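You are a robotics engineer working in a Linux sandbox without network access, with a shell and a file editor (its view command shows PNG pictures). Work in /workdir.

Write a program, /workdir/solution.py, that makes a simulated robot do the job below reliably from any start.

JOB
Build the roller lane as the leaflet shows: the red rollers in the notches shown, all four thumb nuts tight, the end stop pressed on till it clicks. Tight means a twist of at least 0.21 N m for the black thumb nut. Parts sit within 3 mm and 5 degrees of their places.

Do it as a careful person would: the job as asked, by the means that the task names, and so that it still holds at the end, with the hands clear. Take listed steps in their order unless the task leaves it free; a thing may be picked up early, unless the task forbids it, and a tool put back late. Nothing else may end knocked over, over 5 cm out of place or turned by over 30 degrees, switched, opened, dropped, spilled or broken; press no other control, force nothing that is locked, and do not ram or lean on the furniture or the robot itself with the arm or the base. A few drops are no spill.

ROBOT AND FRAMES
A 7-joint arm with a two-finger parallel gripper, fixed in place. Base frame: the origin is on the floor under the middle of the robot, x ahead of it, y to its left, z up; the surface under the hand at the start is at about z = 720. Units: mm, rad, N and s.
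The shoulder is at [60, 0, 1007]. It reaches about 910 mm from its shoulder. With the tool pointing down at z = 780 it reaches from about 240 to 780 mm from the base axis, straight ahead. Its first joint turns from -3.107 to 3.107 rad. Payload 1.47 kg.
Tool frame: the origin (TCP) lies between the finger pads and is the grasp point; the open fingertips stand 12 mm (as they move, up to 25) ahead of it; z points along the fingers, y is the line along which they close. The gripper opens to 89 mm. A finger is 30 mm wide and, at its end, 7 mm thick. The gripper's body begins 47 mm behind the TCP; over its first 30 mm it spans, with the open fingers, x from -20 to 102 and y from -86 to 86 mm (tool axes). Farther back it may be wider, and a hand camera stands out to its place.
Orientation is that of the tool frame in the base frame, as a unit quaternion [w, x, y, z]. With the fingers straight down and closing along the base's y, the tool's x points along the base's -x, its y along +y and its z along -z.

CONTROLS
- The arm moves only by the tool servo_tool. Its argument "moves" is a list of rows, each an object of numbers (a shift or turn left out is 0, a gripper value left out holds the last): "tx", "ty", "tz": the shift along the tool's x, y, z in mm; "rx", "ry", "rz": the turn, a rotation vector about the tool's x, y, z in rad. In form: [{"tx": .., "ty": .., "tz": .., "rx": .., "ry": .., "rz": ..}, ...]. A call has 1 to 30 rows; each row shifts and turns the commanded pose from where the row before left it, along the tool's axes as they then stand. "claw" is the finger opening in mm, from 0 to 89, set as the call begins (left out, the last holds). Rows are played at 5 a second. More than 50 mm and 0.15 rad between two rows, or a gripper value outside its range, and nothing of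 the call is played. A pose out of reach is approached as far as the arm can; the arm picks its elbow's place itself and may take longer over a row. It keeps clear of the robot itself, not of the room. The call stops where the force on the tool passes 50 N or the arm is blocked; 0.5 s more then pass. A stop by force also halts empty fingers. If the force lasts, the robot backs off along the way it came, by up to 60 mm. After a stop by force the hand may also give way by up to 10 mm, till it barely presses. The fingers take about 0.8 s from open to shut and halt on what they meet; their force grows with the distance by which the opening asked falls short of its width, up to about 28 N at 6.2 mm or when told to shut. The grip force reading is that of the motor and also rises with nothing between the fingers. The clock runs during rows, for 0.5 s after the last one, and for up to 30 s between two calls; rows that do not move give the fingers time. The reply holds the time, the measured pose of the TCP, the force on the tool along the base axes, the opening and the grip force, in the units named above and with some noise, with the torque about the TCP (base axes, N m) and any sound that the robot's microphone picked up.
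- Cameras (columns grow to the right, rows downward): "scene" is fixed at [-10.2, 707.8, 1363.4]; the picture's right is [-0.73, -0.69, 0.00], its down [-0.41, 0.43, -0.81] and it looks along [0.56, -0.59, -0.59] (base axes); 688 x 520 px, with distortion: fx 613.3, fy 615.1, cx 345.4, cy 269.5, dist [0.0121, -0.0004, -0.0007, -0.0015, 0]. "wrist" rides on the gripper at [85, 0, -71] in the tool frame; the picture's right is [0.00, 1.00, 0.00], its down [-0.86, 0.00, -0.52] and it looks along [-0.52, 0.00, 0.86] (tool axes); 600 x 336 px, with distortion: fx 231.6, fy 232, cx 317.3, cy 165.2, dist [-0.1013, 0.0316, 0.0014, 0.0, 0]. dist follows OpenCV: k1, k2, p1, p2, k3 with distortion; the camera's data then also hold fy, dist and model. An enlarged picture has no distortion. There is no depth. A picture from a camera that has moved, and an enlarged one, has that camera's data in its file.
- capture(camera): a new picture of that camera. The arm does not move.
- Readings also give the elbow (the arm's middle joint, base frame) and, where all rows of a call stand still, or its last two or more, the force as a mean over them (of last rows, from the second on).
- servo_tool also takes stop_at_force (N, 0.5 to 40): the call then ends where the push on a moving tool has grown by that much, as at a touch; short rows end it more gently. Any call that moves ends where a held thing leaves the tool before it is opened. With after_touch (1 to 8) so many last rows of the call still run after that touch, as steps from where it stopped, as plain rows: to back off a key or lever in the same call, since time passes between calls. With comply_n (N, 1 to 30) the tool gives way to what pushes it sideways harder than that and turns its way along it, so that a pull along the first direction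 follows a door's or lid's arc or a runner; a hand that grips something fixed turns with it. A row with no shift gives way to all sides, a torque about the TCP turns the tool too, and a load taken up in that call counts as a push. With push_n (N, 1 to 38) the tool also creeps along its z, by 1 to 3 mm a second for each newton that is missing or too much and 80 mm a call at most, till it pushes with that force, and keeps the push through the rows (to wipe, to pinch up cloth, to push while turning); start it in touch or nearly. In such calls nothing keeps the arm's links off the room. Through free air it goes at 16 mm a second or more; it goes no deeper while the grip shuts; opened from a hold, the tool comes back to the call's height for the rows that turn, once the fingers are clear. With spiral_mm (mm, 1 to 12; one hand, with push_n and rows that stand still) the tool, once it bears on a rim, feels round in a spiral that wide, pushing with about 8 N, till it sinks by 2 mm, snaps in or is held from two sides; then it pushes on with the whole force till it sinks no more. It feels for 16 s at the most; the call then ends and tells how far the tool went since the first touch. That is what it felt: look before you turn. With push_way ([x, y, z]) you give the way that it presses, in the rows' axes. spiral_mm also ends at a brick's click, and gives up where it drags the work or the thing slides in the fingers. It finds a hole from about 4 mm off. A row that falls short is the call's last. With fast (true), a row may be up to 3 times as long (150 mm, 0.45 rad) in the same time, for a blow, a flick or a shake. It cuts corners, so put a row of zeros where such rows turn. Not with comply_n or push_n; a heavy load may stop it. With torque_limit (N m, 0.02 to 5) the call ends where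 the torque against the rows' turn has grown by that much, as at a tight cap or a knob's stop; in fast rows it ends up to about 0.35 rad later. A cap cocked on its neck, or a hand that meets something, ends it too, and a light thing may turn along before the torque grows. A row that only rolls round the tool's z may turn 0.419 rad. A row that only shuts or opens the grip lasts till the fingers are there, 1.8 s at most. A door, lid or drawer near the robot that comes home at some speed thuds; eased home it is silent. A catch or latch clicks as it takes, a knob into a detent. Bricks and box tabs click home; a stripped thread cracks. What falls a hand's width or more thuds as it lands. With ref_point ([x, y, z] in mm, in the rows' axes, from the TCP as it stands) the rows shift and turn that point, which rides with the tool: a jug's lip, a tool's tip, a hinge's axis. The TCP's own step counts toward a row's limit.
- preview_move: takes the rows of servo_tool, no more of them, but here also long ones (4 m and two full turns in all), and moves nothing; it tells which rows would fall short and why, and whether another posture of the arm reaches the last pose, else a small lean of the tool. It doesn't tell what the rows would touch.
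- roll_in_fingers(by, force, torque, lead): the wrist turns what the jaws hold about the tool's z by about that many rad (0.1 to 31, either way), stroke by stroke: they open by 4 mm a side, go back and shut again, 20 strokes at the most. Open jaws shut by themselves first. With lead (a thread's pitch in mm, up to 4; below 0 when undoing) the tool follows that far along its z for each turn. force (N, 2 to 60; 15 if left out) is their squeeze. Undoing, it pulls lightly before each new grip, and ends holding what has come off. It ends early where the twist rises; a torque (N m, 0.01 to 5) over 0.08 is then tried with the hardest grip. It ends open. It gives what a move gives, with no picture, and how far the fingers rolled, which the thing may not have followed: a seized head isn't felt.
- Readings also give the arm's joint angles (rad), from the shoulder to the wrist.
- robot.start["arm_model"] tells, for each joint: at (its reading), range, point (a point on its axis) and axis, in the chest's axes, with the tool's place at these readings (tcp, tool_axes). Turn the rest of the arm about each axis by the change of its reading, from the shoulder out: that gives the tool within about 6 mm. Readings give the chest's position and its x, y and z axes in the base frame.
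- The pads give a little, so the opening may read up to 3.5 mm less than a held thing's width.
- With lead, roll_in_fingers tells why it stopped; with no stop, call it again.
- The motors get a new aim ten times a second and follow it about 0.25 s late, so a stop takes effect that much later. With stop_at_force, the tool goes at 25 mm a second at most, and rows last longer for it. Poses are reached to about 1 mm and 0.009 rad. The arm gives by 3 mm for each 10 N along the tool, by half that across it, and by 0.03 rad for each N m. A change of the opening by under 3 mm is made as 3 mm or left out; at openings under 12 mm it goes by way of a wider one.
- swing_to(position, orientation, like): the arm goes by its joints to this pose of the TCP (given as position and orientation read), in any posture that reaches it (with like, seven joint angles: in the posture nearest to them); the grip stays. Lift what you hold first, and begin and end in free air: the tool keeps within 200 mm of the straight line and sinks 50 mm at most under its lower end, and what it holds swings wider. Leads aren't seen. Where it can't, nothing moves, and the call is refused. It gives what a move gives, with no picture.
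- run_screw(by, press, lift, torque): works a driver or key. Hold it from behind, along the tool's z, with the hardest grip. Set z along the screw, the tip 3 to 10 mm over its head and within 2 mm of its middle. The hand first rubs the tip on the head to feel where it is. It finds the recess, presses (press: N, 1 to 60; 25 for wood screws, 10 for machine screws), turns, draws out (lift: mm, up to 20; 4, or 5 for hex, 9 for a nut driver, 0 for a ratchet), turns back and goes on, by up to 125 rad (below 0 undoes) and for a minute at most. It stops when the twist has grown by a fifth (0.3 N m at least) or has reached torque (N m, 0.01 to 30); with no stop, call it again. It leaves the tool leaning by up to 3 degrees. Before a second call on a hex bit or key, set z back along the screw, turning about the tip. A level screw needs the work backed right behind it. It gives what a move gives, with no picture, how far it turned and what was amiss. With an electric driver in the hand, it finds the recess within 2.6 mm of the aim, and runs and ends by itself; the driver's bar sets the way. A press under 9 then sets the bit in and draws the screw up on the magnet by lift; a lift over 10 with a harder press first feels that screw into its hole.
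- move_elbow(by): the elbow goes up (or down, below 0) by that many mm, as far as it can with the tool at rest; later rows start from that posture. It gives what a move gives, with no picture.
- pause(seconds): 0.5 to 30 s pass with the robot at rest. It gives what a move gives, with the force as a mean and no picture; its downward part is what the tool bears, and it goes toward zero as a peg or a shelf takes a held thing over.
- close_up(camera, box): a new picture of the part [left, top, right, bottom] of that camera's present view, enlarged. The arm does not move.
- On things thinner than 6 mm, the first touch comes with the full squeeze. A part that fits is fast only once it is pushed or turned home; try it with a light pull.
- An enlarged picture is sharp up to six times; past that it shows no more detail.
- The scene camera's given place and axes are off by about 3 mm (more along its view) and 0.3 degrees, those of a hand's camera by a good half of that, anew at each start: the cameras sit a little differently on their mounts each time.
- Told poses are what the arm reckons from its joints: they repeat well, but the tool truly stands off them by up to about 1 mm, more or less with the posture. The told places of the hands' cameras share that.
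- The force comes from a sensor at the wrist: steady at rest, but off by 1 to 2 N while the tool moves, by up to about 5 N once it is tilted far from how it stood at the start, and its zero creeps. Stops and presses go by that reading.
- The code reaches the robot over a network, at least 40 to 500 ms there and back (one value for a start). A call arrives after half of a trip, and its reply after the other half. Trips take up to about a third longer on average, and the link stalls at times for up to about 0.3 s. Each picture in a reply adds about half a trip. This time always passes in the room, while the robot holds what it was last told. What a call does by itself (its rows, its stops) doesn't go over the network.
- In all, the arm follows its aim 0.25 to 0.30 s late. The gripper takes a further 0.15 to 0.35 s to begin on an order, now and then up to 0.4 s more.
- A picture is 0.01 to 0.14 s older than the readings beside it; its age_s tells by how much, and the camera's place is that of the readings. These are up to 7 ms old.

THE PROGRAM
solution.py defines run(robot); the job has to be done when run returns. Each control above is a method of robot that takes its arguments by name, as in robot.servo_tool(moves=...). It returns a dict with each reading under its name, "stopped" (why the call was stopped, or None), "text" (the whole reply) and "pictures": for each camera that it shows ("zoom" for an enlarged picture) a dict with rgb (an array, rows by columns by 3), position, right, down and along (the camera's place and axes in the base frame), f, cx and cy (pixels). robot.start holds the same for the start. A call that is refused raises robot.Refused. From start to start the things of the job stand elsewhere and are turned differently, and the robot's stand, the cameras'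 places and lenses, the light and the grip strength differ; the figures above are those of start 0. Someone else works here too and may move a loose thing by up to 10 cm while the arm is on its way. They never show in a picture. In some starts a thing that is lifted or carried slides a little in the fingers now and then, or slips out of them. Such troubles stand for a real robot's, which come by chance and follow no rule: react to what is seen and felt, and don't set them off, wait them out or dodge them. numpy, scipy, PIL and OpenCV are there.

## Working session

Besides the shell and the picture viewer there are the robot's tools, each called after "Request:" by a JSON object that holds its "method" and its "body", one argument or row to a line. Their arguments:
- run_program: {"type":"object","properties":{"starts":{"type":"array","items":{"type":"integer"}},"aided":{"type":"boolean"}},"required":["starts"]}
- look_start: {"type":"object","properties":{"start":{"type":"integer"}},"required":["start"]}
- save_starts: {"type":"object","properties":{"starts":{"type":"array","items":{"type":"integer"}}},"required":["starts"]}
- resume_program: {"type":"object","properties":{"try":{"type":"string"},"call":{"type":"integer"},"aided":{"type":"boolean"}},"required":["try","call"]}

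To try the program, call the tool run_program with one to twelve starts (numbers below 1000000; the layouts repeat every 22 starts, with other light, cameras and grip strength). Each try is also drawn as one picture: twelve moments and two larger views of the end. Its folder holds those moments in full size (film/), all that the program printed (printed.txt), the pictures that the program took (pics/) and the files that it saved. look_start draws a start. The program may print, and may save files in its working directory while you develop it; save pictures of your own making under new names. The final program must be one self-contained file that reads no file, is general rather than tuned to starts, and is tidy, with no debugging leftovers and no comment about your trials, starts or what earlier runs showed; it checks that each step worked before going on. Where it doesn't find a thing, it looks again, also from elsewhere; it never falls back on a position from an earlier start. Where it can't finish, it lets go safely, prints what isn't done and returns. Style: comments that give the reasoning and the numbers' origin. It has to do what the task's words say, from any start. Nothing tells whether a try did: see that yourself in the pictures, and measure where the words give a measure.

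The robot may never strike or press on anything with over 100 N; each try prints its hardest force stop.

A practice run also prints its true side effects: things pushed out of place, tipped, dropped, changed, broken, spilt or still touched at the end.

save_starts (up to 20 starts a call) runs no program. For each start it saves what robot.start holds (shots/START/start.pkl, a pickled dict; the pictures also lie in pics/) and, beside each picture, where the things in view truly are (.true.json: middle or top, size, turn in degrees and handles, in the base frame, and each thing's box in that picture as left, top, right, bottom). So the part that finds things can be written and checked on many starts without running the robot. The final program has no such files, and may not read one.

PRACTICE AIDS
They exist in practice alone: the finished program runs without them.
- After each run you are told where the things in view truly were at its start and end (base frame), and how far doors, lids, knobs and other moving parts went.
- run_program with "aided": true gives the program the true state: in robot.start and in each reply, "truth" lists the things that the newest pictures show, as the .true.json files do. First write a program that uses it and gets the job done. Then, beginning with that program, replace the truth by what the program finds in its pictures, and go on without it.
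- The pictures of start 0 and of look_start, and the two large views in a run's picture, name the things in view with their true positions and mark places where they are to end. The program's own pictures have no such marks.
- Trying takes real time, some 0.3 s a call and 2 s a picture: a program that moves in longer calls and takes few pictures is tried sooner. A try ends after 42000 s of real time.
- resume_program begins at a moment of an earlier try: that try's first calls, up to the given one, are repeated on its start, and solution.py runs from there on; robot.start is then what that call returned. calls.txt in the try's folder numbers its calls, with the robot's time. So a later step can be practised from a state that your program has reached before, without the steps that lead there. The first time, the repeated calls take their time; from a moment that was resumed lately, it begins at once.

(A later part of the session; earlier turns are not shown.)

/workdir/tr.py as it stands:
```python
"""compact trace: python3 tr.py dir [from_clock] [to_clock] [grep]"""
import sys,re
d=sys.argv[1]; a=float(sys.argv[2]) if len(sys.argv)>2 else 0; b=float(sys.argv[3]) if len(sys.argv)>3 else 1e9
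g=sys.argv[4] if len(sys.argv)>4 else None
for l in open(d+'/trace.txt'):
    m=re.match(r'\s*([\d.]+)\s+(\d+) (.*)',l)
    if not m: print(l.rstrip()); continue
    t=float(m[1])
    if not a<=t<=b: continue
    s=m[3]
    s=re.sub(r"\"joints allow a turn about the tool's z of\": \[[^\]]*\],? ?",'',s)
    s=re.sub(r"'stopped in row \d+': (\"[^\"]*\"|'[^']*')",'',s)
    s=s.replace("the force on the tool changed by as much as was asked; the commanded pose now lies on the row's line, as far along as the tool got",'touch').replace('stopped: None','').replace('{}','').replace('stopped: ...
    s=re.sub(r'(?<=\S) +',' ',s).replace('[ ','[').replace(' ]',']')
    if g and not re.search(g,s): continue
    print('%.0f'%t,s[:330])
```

View /workdir/v/ends.png

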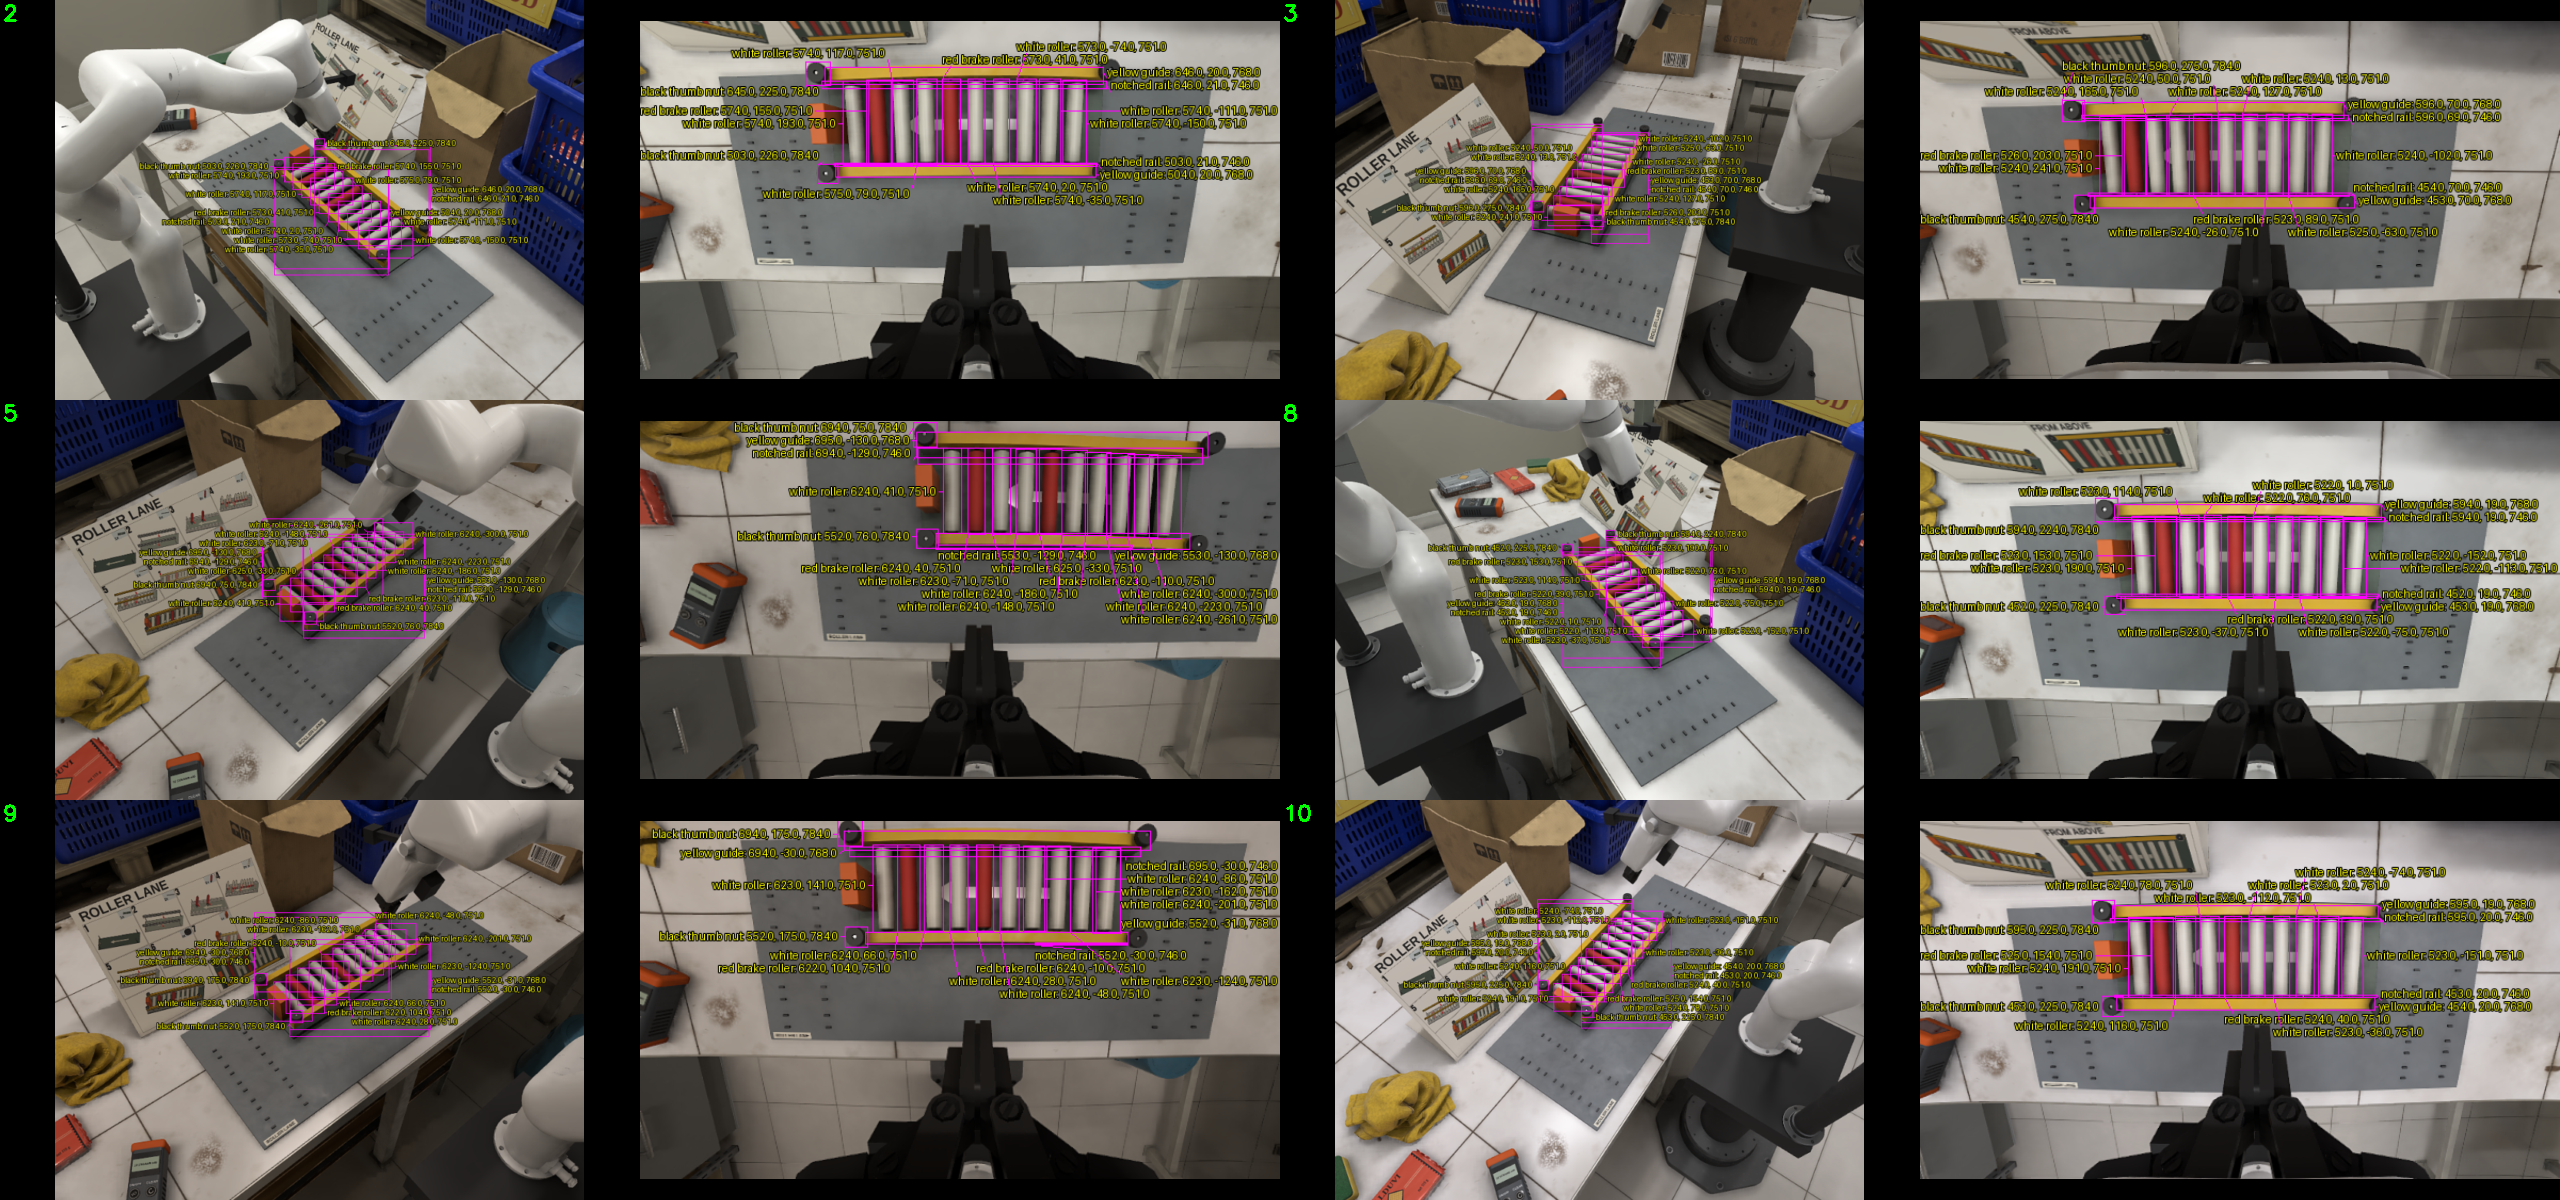

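```bash
cd /workdir && python3 tr.py runs/026_start2 1570 1600 | cut -c1-250; echo; python3 tr.py runs/026_start2 2150 2180 | cut -c1-250; echo; python3 tr.py runs/026_start3 770 793 | cut -c1-250; echo; python3 tr.py runs/026_start9 1810 1836 | cut -c1-250
```

```text
1579   fit measure_lane lane views [187, 188, 189, 190] q 0.86 [0.91 0.84 0.85 0.84] moved [0.46 0.87 -0.] [-0. 0. -0.2]
1579   fit measure_lane lane views [187, 188, 189, 190] q 0.98 [1. 1. 0.91 1.] moved [0.34 0.97 0.] [-0. 0. -0.4]
1588  settle calls 2 miss [0.28 -0.28 0.12] [-1.5 -1.5 0.8]
1588  lower [645.52 242.48 805.98] call 606
1588   . feel{ 4.0} pos [645.5, 242.2, 813.8] F [0.1, 0.3, 0.6] M [-0.06, 0.15, -0.07] op 27.7 row 7: touch 
1590   . servo_tool {'push_n': 6.0, 'spiral_mm': 2.0, 'push_way': [0.5683637376220506, 0.009104623943271781, 0.8227270310249593]} pos [645.2, 242.6, 806.2] F [0.1, 0.0, 0.7] M [-0.02, 0.13, -0.06] op 27.7 row 3: it sank and bears again, or is held fr
1593   -> True
1595  . SHORT 611 out of reach, approached as far as the arm can: row 3 (row 3: the arm is stretched; short by 7.0 mm and 0.0 rad) [0.651, 1.262, -0.094, 0.447, -0.417, 1.785, -0.997]
1597  !! SETBACK the arm fell short
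1597 recover call 611
1598  straighten call 612

2162   fit measure_lane lane views [229, 230, 231, 232] q 0.94 [0.92 0.92 0.98 0.94] moved [0.09 -0.79 0.] [-0. -0. 1.]
2162   fit measure_lane lane views [229, 230, 231, 232] q 1.00 [1. 1. 0.98 1.] moved [0.18 -0.76 -0.] [-0. -0. 1.3]
2168  settle calls 1 miss [0.21 -0.15 0.54] [-0.3 -4.3 -0.9]
2168  lower [574.39 244.65 778.06] call 817
2168   . feel{ 4.0} pos [575.0, 245.0, 793.2] F [0.3, 0.4, 0.8] M [0.04, 0.13, -0.12] op 56.0 row 8: touch 
2171   . servo_tool {'push_n': 6.0, 'spiral_mm': 2.0, 'push_way': [-0.861565816048579, 0.0070579984944800665, 0.5075968176356093]} pos [574.5, 245.4, 778.1] F [0.5, 0.6, 1.0] M [0.01, 0.12, -0.12] op 56.0 row 3: it sank and bears again, or is held fr
2175   -> True
2177  . SHORT 822 out of reach, approached as far as the arm can: row 2 (row 2: the arm is stretched; short by 5.0 mm and 0.0 rad) [0.831, 1.482, -0.211, 0.374, -0.557, 2.005, 2.251]
2178  !! SETBACK the arm fell short
2178 recover call 822

776    fit measure_lane lane views [130, 131, 132, 133] q 0.85 [0.91 0.77 0.78 0.93] moved [0.11 -0.33 -0.] [-0. 0. -0.6]
776    fit measure_lane lane views [130, 131, 132, 133] q 0.90 [0.79 0.99 0.84 1.] moved [-0.16 0.06 -0.] [-0. 0. -0.7]
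776   fit seen_on_seat guide views [130, 131, 132, 133] q 0.90 [0.87 0. 0. 0.93] moved [0.68 -0.85 -0.56] [0.5 -0.1 -0.2]
776 install guide [0. 71. 36.] call 412
776  inspect guide [-48.05 265.32 -0.63] tilt 0.00 q 0.93 call 412
784   fit inspect guide views [134, 135] q 1.00 [1. 1.] moved [0.67 1.22 -3.03] [-6.5 1.7 0.1]
784  pick guide [-47.39 266.54 -3.67] tilt 0.01 q 1.00 call 416
787   fit pick guide views [134, 135, 136] q 0.85 [1. 1. 0.75] moved [-0.1 0.23 0.02] [-0.5 -3.3 0.]
787   . SHORT 419 out of reach, approached as far as the arm can: row 1 (row 1: the arm would meet the robot's body; short by 3.0 mm and 0.0 rad) [-0.133, -0.836, 0.405, 3.159, 0.415, 0.808, -1.724]
788   . SHORT 420 out of reach, approached as far as the arm can: row 1 (row 1: the arm would meet the robot's body; short by 3.0 mm and 0.0 rad) [-0.133, -0.836, 0.405, 3.159, 0.415, 0.808, -1.724]
788   . feel{ 5.0} pos [257.1, 22.8, 811.1] F [0.2, 0.4, -0.5] M [-0.07, 0.05, 0.0] op 32.3 {'out of reach, approached as far as the arm can': "row 1 (row 1: the arm would meet the robot's body; short by 3.0 mm and 0.0 rad)", }
791   !! SETBACK the arm fell short
791 recover call 421
792  straighten call 422

1818   held [17.23 0. 32.31] x [0.5 -0. -0.87] z [-0.87 0. -0.5] open 56.0 lean [0.41 -0.35 0.] joints [0.15 0.82 0.38 1.61 -0.05 0.27 -0.48] model roll -0.87
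1823  measure_hold call 657
1823   fit measure_hold stop views [201] q 1.00 [1.] moved [-0.7 -0.25 -0.34] [-0. -16.6 -9.4]
1823   held [17.18 0.25 33.09] x [0.49 0.01 -0.87] z [-0.87 -0. -0.49] open 56.0 lean [-1.05 -0. 0.] joints [0.69 1.16 -0.09 0.85 -0.73 1.81 -0.88] model roll -0.87
1823  fit check_lane lane views [202] q 0.68 [0.68] moved [0.67 0.08 0.] [0. -0. 0.6]
1826  settle calls 1 miss [-0.27 0.05 -0.36] [-0. 5.1 0.5]
1826  lower [622.27 195.65 795.26] call 661
1826   . feel{ 4.0} pos [622.8, 195.7, 797.2] F [1.5, -2.0, 0.0] M [0.05, 0.1, -0.18] op 56.0 row 17: touch 
1830   -> True
1833  . SHORT 665 out of reach, approached as far as the arm can: row 2 (row 2: the arm is stretched; short by 9.0 mm and 0.0 rad) [0.721, 1.447, -0.129, 0.408, -0.71, 1.957, -0.969]
1834  !! SETBACK the arm fell short
1834 recover call 665
1836  straighten call 666
```

```bash
cd /workdir && python3 tr.py runs/026_start23 0 9999 'SETBACK|CHAOS|SHORT|install|seen_on_seat' | cut -c1-230 | sed -n 1,110p
```

```text
57 install rail [0. -71. 14.] call 36
106  !! CHAOS drop rail at [1.03 40.81 116.47]
109  !! SETBACK it slipped out of the fingers
150 install rail [0. -71. 14.] call 76
235   fit seen_on_seat rail views [40, 41, 42, 43] q 0.96 [0.96 0.95 0. 0.] moved [-0.21 0.71 -2.18] [-2.4 -0.5 -0.7]
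235 install rail [0. 71. 14.] call 116
235  !! SETBACK none is to be seen
276 install rail [0. 71. 14.] call 142
314  !! SETBACK none is to be seen
354 install rail [0. 71. 14.] call 172
466   fit seen_on_seat rail views [83, 84, 85, 86] q 0.85 [0.93 0.78 0. 0.] moved [0.34 0.69 -2.04] [-1.7 -5.4 1.4]
466 install red [133. 0. 19.3] call 230
528   fit seen_on_seat red views [96, 97] q 0.81 [0.77 0.86] moved [0.43 1.01 -1.37] [-0. 5.8 -0.7]
528 install red [19. 0. 19.3] call 262
564   fit seen_on_seat red views [103, 104] q 0.80 [0.8 0.8] moved [-0.01 0.98 -2.02] [-0. 4.6 -0.5]
564 install white [171. 0. 19.3] call 286
590  !! CHAOS drop white at [249.22 3.8 104.67]
593  !! SETBACK it slipped out of the fingers
633 install white [171. 0. 19.3] call 326
717   fit seen_on_seat white views [129, 130] q 0.85 [0.84 0.87] moved [-0.47 0.41 -1.2] [-0. 5.2 0.4]
717 install white [95. 0. 19.3] call 368
760   fit seen_on_seat white views [136, 137] q 0.81 [0.77 0.84] moved [-0.79 0.65 -0.9] [-0. 4.5 1.]
760 install white [57. 0. 19.3] call 392
813   fit seen_on_seat white views [143, 144] q 0.84 [0.84 0.83] moved [0.41 -0.29 -1.64] [-0. 2.9 2.1]
813 install white [-19. 0. 19.3] call 420
850   fit seen_on_seat white views [150, 151] q 0.84 [0.84 0.83] moved [-0.54 -0.31 -1.47] [-0. 5. -1.2]
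850 install white [-57. 0. 19.3] call 444
877  !! CHAOS drop white at [-208.99 60.37 105.55]
880  !! SETBACK it slipped out of the fingers
921 install white [-57. 0. 19.3] call 484
986   fit seen_on_seat white views [170, 171] q 0.85 [0.87 0.84] moved [0.03 0.46 -1.78] [-0. 5.9 -1.5]
986 install white [-95. 0. 19.3] call 508
1016  !! CHAOS drop white at [-208.18 76.7 106.55]
1019  !! SETBACK it slipped out of the fingers
1060 install white [-95. 0. 19.3] call 548
1186  !! SETBACK it does not go in
1241 install white [-95. 0. 19.3] call 646
1258  fit seen_on_seat white views [218, 219] q 0.48 [0.43 0.54] moved [0.5 -0.53 -0.29] [0. -7.3 -6.4]
1263   fit seen_on_seat white views [220, 221] q 0.46 [0.39 0.52] moved [0.4 -0.42 -0.3] [0. -6.8 -6.4]
1263 install white [-133. 0. 19.3] call 654
1290  !! CHAOS drop white at [-134.34 -27.64 107.48]
1293  !! SETBACK it slipped out of the fingers
1334 install white [-133. 0. 19.3] call 694
1373  !! SETBACK the arm fell short
1441 install white [-133. 0. 19.3] call 745
1488  !! SETBACK the arm fell short
1556 install white [-133. 0. 19.3] call 796
1602  !! SETBACK the arm fell short
1669 install white [-133. 0. 19.3] call 847
1718  !! SETBACK the arm fell short
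1786 install white [-133. 0. 19.3] call 898
1834  !! SETBACK the arm fell short
1901 install white [-133. 0. 19.3] call 949
1979   fit seen_on_seat white views [315, 316] q 0.83 [0.87 0.79] moved [0.34 0.28 -1.31] [0. 7. 4.9]
1979 install white [-171. 0. 19.3] call 973
2028   fit seen_on_seat white views [322, 323] q 0.85 [0.88 0.82] moved [-0.07 0.38 -0.91] [-0. 7.6 0.1]
2028 install guide [0. -71. 36.] call 997
2094   fit seen_on_seat guide views [337, 338, 339, 340] q 0.97 [0.98 0.95 0. 0.] moved [-0.05 0.19 -0.37] [-0.5 -5. 3.5]
2094 install guide [0. 71. 36.] call 1043
2114  !! CHAOS drop guide at [-7.34 126.82 113.99]
2117  !! SETBACK it slipped out of the fingers
2159 install guide [0. 71. 36.] call 1083
2226   fit seen_on_seat guide views [366, 367, 368, 369] q 0.93 [0.91 0. 0. 0.95] moved [-0.05 0.44 -0.7] [-0.4 -7.2 1.5]
2226 install nut [205. 71. 52.25] call 1127
2482   fit seen_on_seat nut views [379, 380] q 0.97 [0.96 0.99] moved [1.4 0.71 -1.18] [0.1 3.4 -0.]
2482 install nut [-205. 71. 52.25] call 1170
2620   !! SETBACK it does not come tight
2661 install nut [-205. 71. 52.25] call 1228
2671  fit seen_on_seat nut views [396, 397] q 0.96 [0.99 0.94] moved [0.16 0.28 2.25] [-0.5 3.1 -0.]
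2741   !! SETBACK it does not come tight
2783 install nut [-205. 71. 52.25] call 1269
2792  fit seen_on_seat nut views [408, 409] q 0.97 [0.99 0.95] moved [0.12 0.58 0.27] [2.3 3.1 -0.]
2884   fit seen_on_seat nut views [414, 415] q 0.96 [0.99 0.94] moved [-1.09 1.53 -0.29] [-2.5 4.3 -0.]
2884 install nut [-205. -71. 52.25] call 1293
3129   !! SETBACK it does not come tight
3171 install nut [-205. -71. 52.25] call 1367
3181  fit seen_on_seat nut views [437, 438] q 0.98 [0.99 0.97] moved [0.67 0.28 1.35] [1.9 7.5 -0.]
3282   fit seen_on_seat nut views [443, 444] q 0.95 [0.97 0.92] moved [-0.82 1.24 0.04] [-1.6 6.9 -0.]
3282 install nut [205. -71. 52.25] call 1389
3303  !! CHAOS drop nut at [259.38 -58.57 105.77]
3306  !! SETBACK it slipped out of the fingers
3347 install nut [205. -71. 52.25] call 1429
3360  !! SETBACK none is to be seen
3401 install nut [205. -71. 52.25] call 1463
3428  !! SETBACK none is to be seen
3468 install nut [205. -71. 52.25] call 1505
3672   !! SETBACK it does not come tight
3712 install nut [205. -71. 52.25] call 1572
3721  fit seen_on_seat nut views [509, 510] q 0.98 [0.99 0.97] moved [1.31 0.96 1.25] [2. 2.1 -0.]
3777   !! SETBACK it does not come tight
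3818 install nut [205. -71. 52.25] call 1613
3826  fit seen_on_seat nut views [521, 522] q 0.98 [0.99 0.97] moved [0.99 0.86 0.65] [-3.3 4.4 0.]
3944   fit seen_on_seat nut views [527, 528] q 0.96 [0.97 0.95] moved [0.77 0.54 -1.7] [-1.1 3.3 0.]
3983  !! SETBACK a roller is not to be seen in its notch
4067  !! SETBACK a roller is not to be seen in its notch
4131  !! SETBACK a roller is not to be seen in its notch
4223  !! SETBACK a roller is not to be seen in its notch
4287  !! SETBACK a roller is not to be seen in its notch
4350  !! SETBACK a roller is not to be seen in its notch
4412  !! SETBACK a roller is not to be seen in its notch
4475  !! SETBACK a roller is not to be seen in its notch
```

```bash
cd /workdir && python3 tr.py runs/026_start23 2482 2885 'roll_in|SETBACK|tighten|feel|held' | cut -c1-330; echo; python3 tr.py runs/026_start23 2226 2482 'roll_in' | cut -c1-330
```

```text
2492   . feel{ 5.0} pos [559.1, -353.2, 757.2] F [2.4, -0.4, -1.7] M [0.07, 0.33, -0.02] op 44.3 
2500   held [0.3 -0. 21.32] x [-0.4 -0.92 -0.] z [0. -0. -1.] open 27.9 lean [-0. -0. 0.] joints [-0.22 0.73 -0.5 1.58 0.41 0.93 0.07] model roll 0.32
2502   held [0.19 -0.46 20.79] x [-0.4 -0.92 0.] z [0. -0. -1.] open 27.9 lean [0. 0.01 0.] joints [-0.07 0.25 -0.58 2.14 0.19 0.81 -0.08] model roll 0.05
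2506   . feel{ 4.0} pos [452.8, -286.6, 820.1] F [2.0, 0.0, -1.5] M [0.06, 0.32, -0.01] op 27.9 row 8: touch 
2508   . servo_tool {'push_n': 6.0, 'spiral_mm': 2.0, 'push_way': [-0.0009357916769886787, 0.0013981090202738124, 0.9999985847915509]} pos [452.5, -285.7, 813.1] F [2.5, -0.2, -1.4] M [0.06, 0.3, -0.01] op 27.9 row 3: it sank and bears again, or is held from two sides; the commanded pose is now the measured one {'mean force': [0
2514  tighten [-205. 71. 52.25] call 1191
2516   . feel{ 5.0} pos [453.2, -286.5, 814.8] F [2.1, -0.2, -1.4] M [0.04, 0.3, -0.02] op 41.9 
2519   . roll_in_fingers {'by': 31.0, 'lead': 1.0, 'torque': 0.3} pos [453.9, -286.8, 817.5] F [2.1, 0.1, -1.6] M [0.0, 0.29, -0.01] op 41.2 {'mean force': [1.99, -0.03, -1.62], 'fingers rolled': 19.199, 'strokes': 7}
2591   . roll_in_fingers {'by': 31.0, 'lead': 1.0, 'torque': 0.3} pos [455.7, -286.7, 819.5] F [2.3, 0.0, -1.1] M [0.02, 0.28, -0.01] op 0.0 stopped: the grip shut on nothing {'mean force': [2.51, 0.61, -0.26], 'fingers rolled': 0.0, 'strokes': 0}
2607   . roll_in_fingers {'by': 31.0, 'lead': 1.0, 'torque': 0.3} pos [455.8, -286.6, 819.5] F [2.1, -0.1, -1.5] M [0.01, 0.3, -0.02] op 0.0 stopped: the jaws are shut, and hold nothing {'mean force': [2.07, -0.03, -1.42], 'fingers rolled': 0.0, 'strokes': 0}
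2609   . roll_in_fingers {'by': 31.0, 'lead': 1.0, 'torque': 0.3} pos [455.8, -286.7, 819.5] F [2.2, 0.0, -1.7] M [0.02, 0.31, -0.01] op 0.0 stopped: the jaws are shut, and hold nothing {'mean force': [2.14, 0.02, -1.52], 'fingers rolled': 0.0, 'strokes': 0}
2611   . roll_in_fingers {'by': 31.0, 'lead': 1.0, 'torque': 0.3} pos [455.8, -286.7, 819.5] F [2.1, 0.0, -1.6] M [0.0, 0.3, -0.02] op 0.0 stopped: the jaws are shut, and hold nothing {'mean force': [2.17, 0.01, -1.58], 'fingers rolled': 0.0, 'strokes': 0}
2613   . roll_in_fingers {'by': 31.0, 'lead': 1.0, 'torque': 0.3} pos [455.8, -286.7, 819.6] F [2.1, -0.1, -1.6] M [0.02, 0.29, -0.02] op 0.0 stopped: the jaws are shut, and hold nothing {'mean force': [2.18, 0.02, -1.54], 'fingers rolled': 0.0, 'strokes': 0}
2615   . roll_in_fingers {'by': 31.0, 'lead': 1.0, 'torque': 0.3} pos [455.8, -286.7, 819.5] F [2.2, 0.0, -1.5] M [0.02, 0.31, -0.02] op 0.0 stopped: the jaws are shut, and hold nothing {'mean force': [2.17, -0.02, -1.52], 'fingers rolled': 0.0, 'strokes': 0}
2617   . roll_in_fingers {'by': 31.0, 'lead': 1.0, 'torque': 0.3} pos [455.8, -286.7, 819.5] F [2.1, -0.1, -1.4] M [0.03, 0.3, -0.02] op 0.0 stopped: the jaws are shut, and hold nothing {'mean force': [2.13, -0.02, -1.52], 'fingers rolled': 0.0, 'strokes': 0}
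2620   !! SETBACK it does not come tight
2671  tighten [-205. 71. 52.25] call 1232
2674   . feel{ 5.0} pos [452.7, -286.1, 814.9] F [2.3, 0.1, -1.3] M [0.0, 0.33, 0.0] op 41.9 
2677   . roll_in_fingers {'by': 31.0, 'lead': 1.0, 'torque': 0.3} pos [454.7, -288.2, 818.1] F [2.2, 0.2, -1.3] M [-0.03, 0.32, 0.0] op 0.0 stopped: the grip shut on nothing {'mean force': [2.68, 0.36, -0.73], 'fingers rolled': 9.774, 'strokes': 4}
2726   . roll_in_fingers {'by': 31.0, 'lead': 1.0, 'torque': 0.3} pos [454.7, -288.2, 818.1] F [2.3, 0.2, -1.5] M [-0.02, 0.33, -0.01] op 0.0 stopped: the jaws are shut, and hold nothing {'mean force': [2.29, 0.23, -1.43], 'fingers rolled': 0.0, 'strokes': 0}
2728   . roll_in_fingers {'by': 31.0, 'lead': 1.0, 'torque': 0.3} pos [454.7, -288.2, 818.2] F [2.3, 0.1, -1.4] M [0.0, 0.32, 0.0] op 0.0 stopped: the jaws are shut, and hold nothing {'mean force': [2.29, 0.22, -1.44], 'fingers rolled': 0.0, 'strokes': 0}
2730   . roll_in_fingers {'by': 31.0, 'lead': 1.0, 'torque': 0.3} pos [454.8, -288.2, 818.2] F [2.3, 0.2, -1.5] M [-0.02, 0.33, -0.01] op 0.0 stopped: the jaws are shut, and hold nothing {'mean force': [2.3, 0.22, -1.42], 'fingers rolled': 0.0, 'strokes': 0}
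2732   . roll_in_fingers {'by': 31.0, 'lead': 1.0, 'torque': 0.3} pos [454.8, -288.2, 818.2] F [2.3, 0.2, -1.4] M [-0.02, 0.33, -0.01] op 0.0 stopped: the jaws are shut, and hold nothing {'mean force': [2.3, 0.23, -1.45], 'fingers rolled': 0.0, 'strokes': 0}
2734   . roll_in_fingers {'by': 31.0, 'lead': 1.0, 'torque': 0.3} pos [454.8, -288.2, 818.2] F [2.3, 0.4, -1.5] M [-0.05, 0.32, -0.01] op 0.0 stopped: the jaws are shut, and hold nothing {'mean force': [2.32, 0.27, -1.44], 'fingers rolled': 0.0, 'strokes': 0}
2736   . roll_in_fingers {'by': 31.0, 'lead': 1.0, 'torque': 0.3} pos [454.7, -288.2, 818.1] F [2.3, 0.2, -1.5] M [-0.03, 0.32, -0.01] op 0.0 stopped: the jaws are shut, and hold nothing {'mean force': [2.3, 0.31, -1.45], 'fingers rolled': 0.0, 'strokes': 0}
2739   . roll_in_fingers {'by': 31.0, 'lead': 1.0, 'torque': 0.3} pos [454.7, -288.2, 818.2] F [2.4, 0.3, -1.5] M [-0.03, 0.34, 0.0] op 0.0 stopped: the jaws are shut, and hold nothing {'mean force': [2.3, 0.33, -1.46], 'fingers rolled': 0.0, 'strokes': 0}
2741   !! SETBACK it does not come tight
2792  tighten [-205. 71. 52.25] call 1273
2798   . feel{ 5.0} pos [452.3, -285.1, 815.2] F [2.3, 0.1, -1.2] M [0.01, 0.31, 0.0] op 41.9 
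2800   . roll_in_fingers {'by': 31.0, 'lead': 1.0, 'torque': 0.3} pos [453.3, -286.7, 814.7] F [2.2, 0.2, -1.5] M [-0.01, 0.29, 0.0] op 41.2 stopped: the twist at the wrist rose to the torque asked for {'mean force': [2.24, 0.29, -1.59], 'fingers rolled': 8.866, 'strokes': 5}
2853   . roll_in_fingers {'by': 1.0, 'lead': 1.0, 'torque': 0.3} pos [453.6, -286.5, 814.8] F [2.6, 0.4, -1.6] M [-0.03, 0.36, 0.0] op 41.2 stopped: the twist at the wrist rose to the torque asked for {'mean force': [2.6, 0.51, -1.47], 'fingers rolled': 0.017, 'strokes': 2}

2287   . roll_in_fingers {'by': 31.0, 'lead': 1.0, 'torque': 0.3} pos [454.9, 124.8, 813.6] F [2.0, 0.2, -1.3] M [-0.02, 0.28, -0.01] op 41.2 {'mean force': [1.97, 0.28, -1.25], 'fingers rolled': 18.326, 'strokes': 7}
2352   . roll_in_fingers {'by': 31.0, 'lead': 1.0, 'torque': 0.3} pos [455.0, 125.1, 812.3] F [2.2, 0.2, -1.5] M [-0.02, 0.32, -0.01] op 41.2 {'mean force': [2.26, 0.09, -1.52], 'fingers rolled': 15.708, 'strokes': 6}
2414   . roll_in_fingers {'by': 31.0, 'lead': 1.0, 'torque': 0.3} pos [455.4, 125.1, 811.6] F [2.1, -0.2, -1.7] M [0.03, 0.3, -0.01] op 41.2 stopped: the twist at the wrist rose to the torque asked for {'mean force': [2.1, -0.02, -1.77], 'fingers rolled': 3.595, 'strokes': 4}
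2449   . roll_in_fingers {'by': 1.0, 'lead': 1.0, 'torque': 0.3} pos [455.7, 125.4, 811.6] F [2.2, -0.2, -1.7] M [0.04, 0.32, -0.01] op 41.2 stopped: the twist at the wrist rose to the torque asked for {'mean force': [2.18, -0.09, -1.76], 'fingers rolled': 0.017, 'strokes': 2}
```

```bash
cd /workdir && python3 tr.py runs/026_start23 1060 1190 | grep -v measure_lane | cut -c1-230; echo;  python3 tr.py runs/026_start23 1334 1380 | cut -c1-230
```

```text
1060   loose stop [394. -52. 23.] 1.00; guide [3. 199. -1.] 0.97; guide [-23. 244. 0.] 0.95; nut [273. -57. -1.] 0.94; nut [334. -52. -1.] 0.92; nut [-273. -35. 0.] 0.87; nut [-333. -52. 1.] 0.86; white [241. 12. 7.] 0.80; white [
1060 install white [-95. 0. 19.3] call 548
1060  inspect white [-340.81 218.2 4.24] tilt 0.03 q 0.61 call 548
1083   fit inspect white views [185, 186] q 0.80 [0.79 0.81] moved [-0.92 -0.19 1.03] [-0. 25.7 19.7]
1083  pick white [-341.76 218.03 5.25] tilt 0.00 q 0.80 call 552
1094   fit pick white views [185, 186, 187] q 0.86 [0.92 0.74 0.9] moved [0.27 -0.11 0.03] [0. 1.9 0.6]
1095   . feel{ 5.0} pos [307.5, -421.5, 760.4] F [0.9, 0.1, -0.7] M [-0.02, 0.15, 0.0] op 40.0 
1103   held [0.05 0. 20.88] x [-1. -0. -0.] z [0. 0. -1.] open 23.9 lean [0. 0. 0.] joints [-0.45 0.37 -0.61 2.15 0.33 0.71 0.29] model roll 0.52
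1107  measure_hold call 560
1107   fit measure_hold white views [188] q 0.85 [0.85] moved [0.07 -0.71 0.01] [0. 0.7 -1.9]
1107   held [-0.02 -0.71 20.87] x [-1. -0. -0.] z [0. 0. -1.] open 23.9 lean [0. 0. 0.] joints [-0.13 0.32 -0.23 2.13 0.11 0.71 -0.44] model roll -0.37
1107  fit check_lane lane views [189] q 0.66 [0.66] moved [-0.86 0.45 -0.] [-0. 0. -1.3]
1110  settle calls 1 miss [-0.72 -0.22 0.58] [1.2 0.6 0.]
1110  lower [525.22 -175.88 774.52] call 564
1110   . feel{ 4.0} pos [524.7, -176.1, 789.4] F [0.9, -0.2, -0.6] M [0.0, 0.19, -0.01] op 23.9 row 4: touch 
1111   . feel{ 7.0} pos [525.2, -176.4, 789.3] F [0.8, -0.2, -0.2] M [0.0, 0.2, 0.0] op 23.9 row 4: touch 
1113   -> False
1131  measure_hold call 576
1131   fit measure_hold white views [194] q 0.86 [0.86] moved [-0.05 -0.11 0.04] [-0. -0.7 3.3]
1131   held [0.02 -0.82 20.83] x [-1. 0. -0.] z [0. 0. -1.] open 23.9 lean [-0. -0.01 0.] joints [-0.24 0.31 -0.13 2.13 0.06 0.7 -0.41] model roll -0.37
1131  fit check_lane lane views [195] q 0.63 [0.63] moved [0.55 -0.16 -0.] [-0. 0. -1.7]
1134  settle calls 1 miss [-0.15 0.41 -0.28] [1.2 3.3 -2.4]
1134  lower [524.75 -177.51 774.48] call 580
1134   . feel{ 4.0} pos [525.4, -177.4, 789.2] F [1.3, -0.1, -0.6] M [-0.04, 0.21, 0.01] op 23.9 row 5: touch 
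1135   . feel{ 7.0} pos [525.6, -177.4, 789.0] F [0.9, 0.2, -0.4] M [-0.03, 0.23, -0.01] op 23.9 row 5: touch 
1137   -> False
1155  measure_hold call 592
1155   fit measure_hold white views [200] q 0.91 [0.91] moved [0.05 -0.05 -0.07] [-0. -1.2 2.4]
1155   held [-0.03 -0.87 20.9] x [-1. 0. -0.] z [0. 0. -1.] open 23.9 lean [-0. -0.01 0.] joints [-0.14 0.32 -0.23 2.13 0.11 0.7 -0.43] model roll -0.36
1155  fit check_lane lane views [201] q 0.64 [0.64] moved [-0.6 0.31 -0.] [-0. 0. -1.]
1158  settle calls 1 miss [-0.09 0.1 0.25] [3.2 -1.5 -3.3]
1158  lower [524.99 -176.4 774.55] call 596
1158   . feel{ 4.0} pos [525.2, -176.6, 789.6] F [0.9, 0.0, -0.6] M [-0.03, 0.19, -0.01] op 23.9 row 4: touch 
1159   . feel{ 7.0} pos [525.6, -176.9, 789.6] F [1.1, -0.1, -0.5] M [-0.03, 0.19, 0.0] op 23.9 row 4: touch 
1160   -> False
1178  measure_hold call 608
1178   fit measure_hold white views [206] q 0.91 [0.91] moved [-0.09 0. 0.12] [0. 1.4 -0.1]
1178   held [0.07 -0.87 20.79] x [-1. 0. -0.] z [0. 0. -1.] open 23.9 lean [0. -0. 0.] joints [-0.07 0.33 -0.3 2.12 0.15 0.71 -0.46] model roll -0.36
1178  fit check_lane lane views [207] q 0.64 [0.64] moved [-0.82 0.47 -0.] [-0. 0. -1.6]
1181  settle calls 1 miss [-0.01 0.16 0.17] [-0.8 -0.9 -2.2]
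1181  lower [525.21 -176.36 774.43] call 612
1181   . feel{ 4.0} pos [525.5, -176.4, 789.6] F [0.9, -0.1, -0.5] M [-0.01, 0.2, 0.0] op 23.9 row 4: touch 
1183   . feel{ 7.0} pos [525.7, -176.4, 789.4] F [0.7, 0.3, -0.3] M [-0.03, 0.18, -0.01] op 23.9 row 5: touch 
1184   -> False
1186  !! SETBACK it does not go in
1186 recover call 615
1188  set_down call 616

1334   loose guide [3. 198. 0.] 0.97; guide [-24. 243. -0.] 0.95; stop [395. -52. 23.] 0.94; nut [-334. -52. -1.] 0.93; nut [274. -56. 0.] 0.92; nut [334. -52. 0.] 0.90; white [241. 12. 8.] 0.78; white [-341. 217. 6.] 0.66
1334 install white [-133. 0. 19.3] call 694
1334  inspect white [-340.85 217.1 5.57] tilt 0.01 q 0.66 call 694
1353   fit inspect white views [235, 236] q 0.93 [0.93 0.93] moved [-0.63 1.04 0.02] [-0. -7.2 -7.]
1353  pick white [-341.49 218.13 5.6] tilt 0.00 q 0.93 call 698
1358   fit pick white views [235, 236, 237] q 0.91 [0.89 0.94 0.91] moved [-0.13 -0.08 -0.08] [-0. 2.2 -0.3]
1359   . feel{ 5.0} pos [307.2, -422.2, 760.5] F [1.4, 0.4, -1.2] M [-0.05, 0.22, -0.01] op 40.0 
1366   held [-0.39 0. 20.75] x [-1. -0. -0.] z [0. 0. -1.] open 23.9 lean [-0.01 -0. 0.] joints [-0.81 0.31 -0.24 2.17 0.12 0.67 0.45] model roll 0.53
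1370  measure_hold call 706
1370   fit measure_hold white views [238] q 0.88 [0.88] moved [-0.01 -0.68 -0.28] [0. 0.5 -0.6]
1370   held [-0.38 -0.68 21.02] x [-1. -0. -0.] z [0. 0. -1.] open 23.9 lean [0. 0. 0.] joints [-0.53 0.36 0.1 2.06 -0.06 0.73 -0.39] model roll -0.43
1370  fit check_lane lane views [239] q 0.63 [0.63] moved [-0.59 0.7 -0.] [-0. 0. -0.8]
1373  !! SETBACK the arm fell short
1373 recover call 710
1375  set_down call 711
1379   straighten call 712
```

```bash
cd /workdir && cat > rs.py <<'E'
import re,sys,glob,numpy as np
for d in sorted(sum((glob.glob('runs/%s_start*'%r) for r in sys.argv[1:]),[])):
    L=open(d+'/trace.txt').read().split('\n'); prev=None; out=[]
    lane=[l for l in L if ' lane [' in l and 'cam' in l]
    for l in L:
        m=re.search(r"pos (\[[^\]]*\]) F (\[[^\]]*\])",l)
        if ' tighten ' in l: out.append([])
        if m:
            p=np.array(eval(m[1]))
            if 'roll_in' in l:
                r=float(re.search(r"rolled': ([-\d.]+)",l)[1]); F=eval(m[2])
                if r>2: out[-1].append('%4.1f(%+.1f %+.1f %+.1f)'%(r,*(p-prev)))
            prev=p
    if out: print(d[5:],'F',F, re.sub(r'\s+',' ',lane[0][14:]) if lane else ''); [print('    ',' '.join(o)) for o in out]
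E
python3 rs.py 026 020 | cut -c1-170
```

```text
020_start0 F [-0.1, -0.2, 0.9] lane [574.66 19.6 732.38] [ -0. -0.3 1570.2] cam [-1.13 1.95 -0.33] [-0.3 2.2 3.6]
     18.3(-0.2 +0.1 -2.7) 15.9(-0.3 -0.1 -3.1)  3.6(+0.3 +0.5 -0.4)
     19.2(-0.8 -0.6 -3.5) 15.7(+0.1 +0.4 -2.3)  2.3(-0.3 +0.1 -0.2)
     19.0(-1.5 +0.0 -3.5) 15.5(-0.4 +1.0 -3.9)  3.2(+0.5 -0.3 -1.1)
     18.9(+0.3 -0.5 -4.8) 15.7(+0.0 +0.2 -3.7)  3.2(-1.8 +0.1 -0.4)
020_start1 F [1.5, 0.8, 0.8] lane [523.39 -80.44 731.65] [ -0.8 0.7 1570.9] cam [-0.83 -0.18 -0.65] [4.8 0.5 0.2]
     18.3(+0.0 +0.2 -1.2) 15.7(+0.4 -0.2 -2.3)  3.6(+0.7 +0.8 -0.8)
     19.2(-0.9 -0.6 -3.0) 15.7(+0.2 +0.7 -3.1)  3.2(+0.1 +0.1 -0.8)
     19.0(+0.2 +0.1 -2.6) 15.5(+0.1 -0.3 -1.8)  3.4(-0.8 +0.7 -0.2)
     19.0(-0.3 +0.2 -1.4) 15.7(+0.6 -0.1 -2.1)  3.2(-0.3 +0.0 -0.7)
020_start10 F [0.2, 0.2, 0.3] lane [524.36 19.29 731.58] [ 0.3 -0.1 1569.9] cam [-0.07 -0.99 -2.74] [1.9 5.9 0.9]
     19.0(+0.1 -0.8 -2.1) 15.7(+0.5 +0.1 -2.1)  3.2(-0.7 -0.3 -0.4)
     19.2(-0.5 +0.2 -2.7) 15.7(+0.1 +0.5 -1.7)  2.3(-0.3 -0.1 -0.3)
     19.0(-0.4 +0.3 -2.8) 15.7(-0.3 +0.4 -2.7)  3.2(+0.1 -0.3 -0.4)
     18.9(+0.8 -0.7 -2.5) 15.7(-0.5 -0.5 -2.0)  3.2(+0.4 +0.0 -0.9)
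020_start11 F [0.4, 0.5, -1.0] lane [623.72 -30.8 731.9 ] [ 0.1 0.1 1570.1] cam [-1.13 1.02 1.65] [-0.9 2.5 0.6]
     19.0(+0.9 +0.3 -4.0) 15.7(-0.6 +0.3 -2.5)  3.2(+0.1 +0.0 -0.3)
     19.0(+0.5 +0.1 -3.2) 15.7(+0.3 +0.4 -1.6)  3.2(-0.7 +0.7 -0.9)
     18.9(+0.4 +0.5 -2.8) 15.5(-1.0 -0.2 -1.9)  3.6(+0.1 +0.1 -0.6)
     18.7(+0.8 +0.3 -2.6) 15.7(-0.6 +0.0 -1.5)  3.6(-0.3 -0.4 -0.1)
020_start2 F [0.8, 0.3, 0.2] lane [575.27 20.34 731.86] [ 1. -1.2 1570.8] cam [-0.11 -0.83 0.21] [0.8 4.1 4.5]
     19.0(+0.0 -0.6 -2.5) 15.7(-0.1 +0.5 -1.9)  3.2(+0.6 -0.2 -0.6)
     19.2(-0.1 -0.6 -2.3) 15.7(-0.7 -0.4 -1.9)  2.3(-0.2 +0.4 +0.0)
     19.0(-1.2 +0.3 -3.5) 15.5(+0.7 -0.1 -0.8)  3.3(-0.4 -0.1 -0.4)
     18.7(+0.4 +0.0 -2.9) 15.7(-0.3 -0.1 -2.6)  3.2(+0.0 -0.3 -0.1)
020_start4 F [0.1, -0.3, -0.7] lane [623.51 69.83 731.53] [ 0.5 1.3 1571.1] cam [-2.24 1.36 -0.9 ] [ 7. -0.3 -3.8]
     19.0(-0.5 -0.1 -2.5) 15.7(-0.3 -0.2 -2.1)  3.0(+0.8 +0.1 +0.2)
     19.0(+0.3 -1.0 -2.9) 15.7(-0.2 +0.2 -2.1)  2.4(+0.0 -0.1 -0.8)
     18.9(+0.5 -0.4 -1.3) 15.7(-0.4 -0.7 -2.0)  3.6(+0.2 +0.6 -0.4)
     18.5(+0.0 -0.3 -3.1) 15.9(-0.9 +0.2 -2.2)  3.4(+0.8 +0.0 -0.3)
020_start6 F [-0.6, -0.3, 0.2] lane [574.06 19.45 731.76] [ 0.9 -0.9 1571. ] cam [-0.55 0.46 0.21] [-0.4 -1. -2.1]
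     19.0(+0.5 -0.4 -1.4) 15.7(-0.6 -0.7 -1.7)  3.4(-0.1 +0.8 -0.3)
     19.2(+0.4 +0.0 -4.1) 15.7(-0.3 +0.4 -1.9)  2.3(+0.0 +0.3 -0.7)
     19.0(+0.2 +0.0 -2.9) 15.5(+0.1 +0.3 -1.6)  3.6(+0.2 -0.1 -0.3)
     18.9(+0.1 -0.5 -3.0) 15.7(-0.5 +0.1 -1.8)  3.2(+0.2 -0.1 -0.1)
020_start7 F [-0.8, 1.5, -0.5] lane [523.93 -79.96 731.2 ] [ -0.1 0.1 1570.8] cam [0.6 1.81 1.19] [ 2. -1.1 2.4]
     18.3(+0.2 +0.1 -4.1) 15.7(-0.2 -0.2 -2.2)  3.6(-0.5 -0.3 -0.2)
     19.2(-0.5 +0.3 -1.9) 15.7(+0.3 -0.6 -1.4)  2.3(-0.6 -0.1 -1.2)
     19.0(-0.3 -0.1 -1.7) 15.7(+0.7 -0.1 -1.4)  3.4(-0.4 +0.0 +0.1)
     19.0(+0.6 -0.8 -2.0) 15.7(+0.9 +0.2 -2.7)  3.3(-0.6 +0.3 -0.6)
020_start8 F [0.8, -0.1, -0.9] lane [524.28 19.02 731.53] [ 0.7 -0.4 1569.7] cam [-0.93 -1.39 -2.24] [-0.7 -1.9 -2.5]
     18.5(-0.1 +0.2 -1.1) 15.5(-0.2 -0.3 -1.7)  3.6(-0.1 +0.3 -0.3)
     18.5(+0.3 +0.6 -2.5) 15.7(-0.3 +0.5 -1.4)  3.6(-0.5 -0.1 -0.1)
026_start10 F [0.3, 0.0, 0.0] lane [524.23 19.53 732.19] [ 0.2 -0.1 1569.6] cam [ 0.47 -0.27 -3.18] [2.9 3.3 0.2]
     18.5(+0.0 -0.5 -2.2) 15.7(-0.5 +0.0 -1.1)  3.9(+0.3 -0.4 -0.2)
     19.2(+0.0 -1.0 -3.5) 15.7(+0.2 +0.4 -1.3)  2.4(+0.1 +0.2 -1.0)
     19.0(-0.7 -0.3 -2.5) 15.7(+0.3 +0.1 -3.1)  3.3(-0.1 -0.1 -0.4)
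     18.9(-0.6 -0.1 -3.5) 15.7(+0.8 +0.1 -1.5)  3.2(-0.3 -0.3 -0.1)
026_start2 F [0.9, 0.6, -0.1] lane [575.29 20.38 731.87] [ 1. -1.4 1570.6] cam [-0.22 -0.88 0.08] [0.1 4.5 4.7]
     19.0(-0.1 -0.2 -2.3) 15.7(-0.4 -0.4 -2.6)  3.2(+0.3 +0.3 -0.3)
     19.2(-1.3 -0.2 -2.8) 15.7(+0.1 +0.6 -2.2)  2.3(-0.4 -0.5 -1.0)
     19.0(-0.2 -0.7 -2.6) 15.5(-0.7 +0.3 -3.4)  3.2(+0.3 -0.2 -1.0)
     18.7(-1.0 -0.4 -2.6) 15.7(+0.2 +0.4 -3.3)  3.2(-0.3 -0.4 -0.6)
026_start23 F [1.8, 1.3, -2.0] lane [524.91 -79.94 734.43] [ 0.6 -0.7 1570.8] cam [-0.99 2.77 0.64] [5.9 5.8 0. ]
     18.3(+1.0 -0.4 -1.2) 15.7(+0.1 +0.3 -1.3)  3.6(+0.4 +0.0 -0.7)
     19.2(+0.7 -0.3 +2.7)
      9.8(+2.0 -2.1 +3.2)
      8.9(+1.0 -1.6 -0.5)
     19.0(-0.7 -0.7 +2.9)  6.6(-1.1 +0.7 +0.0)
     11.9(+0.9 +0.6 -1.0)
     14.6(-0.4 +1.4 +3.1)  5.9(+0.2 +0.0 +1.6)
      4.7(+0.8 -0.3 +2.8)
     12.4(+0.3 +1.9 -2.0)
026_start26 F [0.5, 0.0, 0.5] lane [623.96 70.09 731.56] [ -0.5 0.7 1570.6] cam [0.77 1.14 1.79] [ 3.6 -0.9 -1.2]
     19.0(-0.7 -0.1 -2.6) 15.7(+0.2 -0.3 -2.3)  3.2(-0.2 +0.4 -0.7)
     19.0(-0.3 +0.0 -2.2) 15.7(+0.2 +0.3 -1.9)  3.2(+0.0 -0.1 +0.0)
     18.9(-0.6 -0.5 -2.6) 15.7(+0.4 -0.1 -2.8)  3.2(-0.5 +0.2 -1.3)
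026_start29 F [-1.1, -1.0, -0.5] lane [524. -80.24 731.46] [ -0. 0.1 1571.4] cam [-1.2 0.51 -1.63] [-1. -1.5 1.8]
     18.3(-0.4 +0.1 -3.4) 15.7(-0.2 +0.0 -2.9)  4.2(-0.3 -0.2 -0.3)
     19.2(-0.6 +0.2 -3.1) 15.7(-0.1 +0.1 -3.0)  2.4(+0.2 -0.1 -1.0)
     18.9(-0.2 -0.1 -3.1) 15.7(-0.1 +0.2 -2.8)  4.0(+0.0 -0.2 -0.7)
     19.0(+0.0 -0.1 -3.0) 15.7(-0.3 +0.1 -2.2)  2.3(-0.1 -0.1 -0.2)
026_start3 F [-0.4, 0.4, -1.0] lane [524.2 68.84 731.66] [ -0.5 0.5 1570.3] cam [ 0.8 0.85 -4.3 ] [-3.1 3.2 0.6]
     18.3(-0.4 +0.8 -2.7) 15.7(+0.8 +0.3 -2.9)  5.7(-0.2 +0.4 -0.7)
     18.5(-0.5 -0.4 -2.8) 15.7(+0.3 +0.5 -2.8)  3.6(+0.3 +0.1 -0.8)
     19.0(-1.3 -1.0 -3.1) 15.7(+0.5 +0.1 -2.6)  3.6(-0.2 +0.0 +0.3)
     18.9(+0.0 +1.0 -2.7) 15.7(-0.3 -0.6 -2.8)  3.6(+0.1 +0.3 +0.0)
026_start5 F [-1.3, 1.1, -0.4] lane [ 623.63 -130.57 731.42] [ -0.1 0.4 1569.8] cam [ 0.18 -0.59 -3.44] [ 3.4 -1.8 -1.9]
     18.5(+0.0 -0.2 -3.0) 16.2(-0.2 -0.2 -1.9)  3.2(-0.5 +0.0 -0.3)
     19.0(-1.4 -0.2 -1.3) 15.7(+0.0 -0.5 -2.3)  3.2(-0.2 +0.4 -0.4)
     18.5(+1.1 -0.6 -0.5) 15.7(-0.8 +0.3 -1.1)  3.4(+0.3 -0.3 -1.0)
     18.7(-0.1 -0.2 -1.4) 15.7(-1.0 +0.1 -1.1)  3.2(+1.1 +0.2 -0.2)
026_start8 F [0.6, 0.7, -0.5] lane [524.24 19.06 731.57] [ 0.5 -0.4 1569.7] cam [-0.87 -1.16 -2.23] [ 0.3 -2.1 -2.6]
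     19.0(-0.9 -0.7 -2.4) 15.7(-0.6 +0.1 -1.6)  2.3(+0.3 -0.4 -0.1)
     19.2(+0.2 +0.2 -3.3) 15.7(-0.3 -0.4 -0.8)  2.3(+0.0 +0.2 +0.1)
     19.0(-0.6 -0.1 -2.3) 15.7(+0.0 +0.4 -1.1)  3.6(-0.2 -0.2 -0.5)
     18.9(+0.2 +1.3 -0.7) 15.7(-0.8 -0.6 -3.0)  3.6(+0.0 -0.3 -1.1)
026_start9 F [0.1, -0.1, -1.5] lane [623.58 -29.65 731.22] [ -0.1 0.2 1571.2] cam [0.38 1.84 1.34] [ 2. 2. -2.3]
     19.0(+0.1 -0.8 -2.1) 15.7(+0.5 +0.4 -2.9)  3.2(+0.2 +0.0 -0.1)
     19.0(-0.6 -0.6 -2.6) 15.7(+0.6 -0.1 -0.9)  3.2(+0.1 -0.5 -0.6)
     18.9(+0.2 -0.5 -2.2) 15.5(-1.3 +0.3 -1.8)  3.2(+0.9 -0.5 +0.0)
     18.7(-0.1 -0.3 -1.8) 15.7(+0.1 +0.1 -2.2)  3.6(+0.0 +0.1 +0.0)
```

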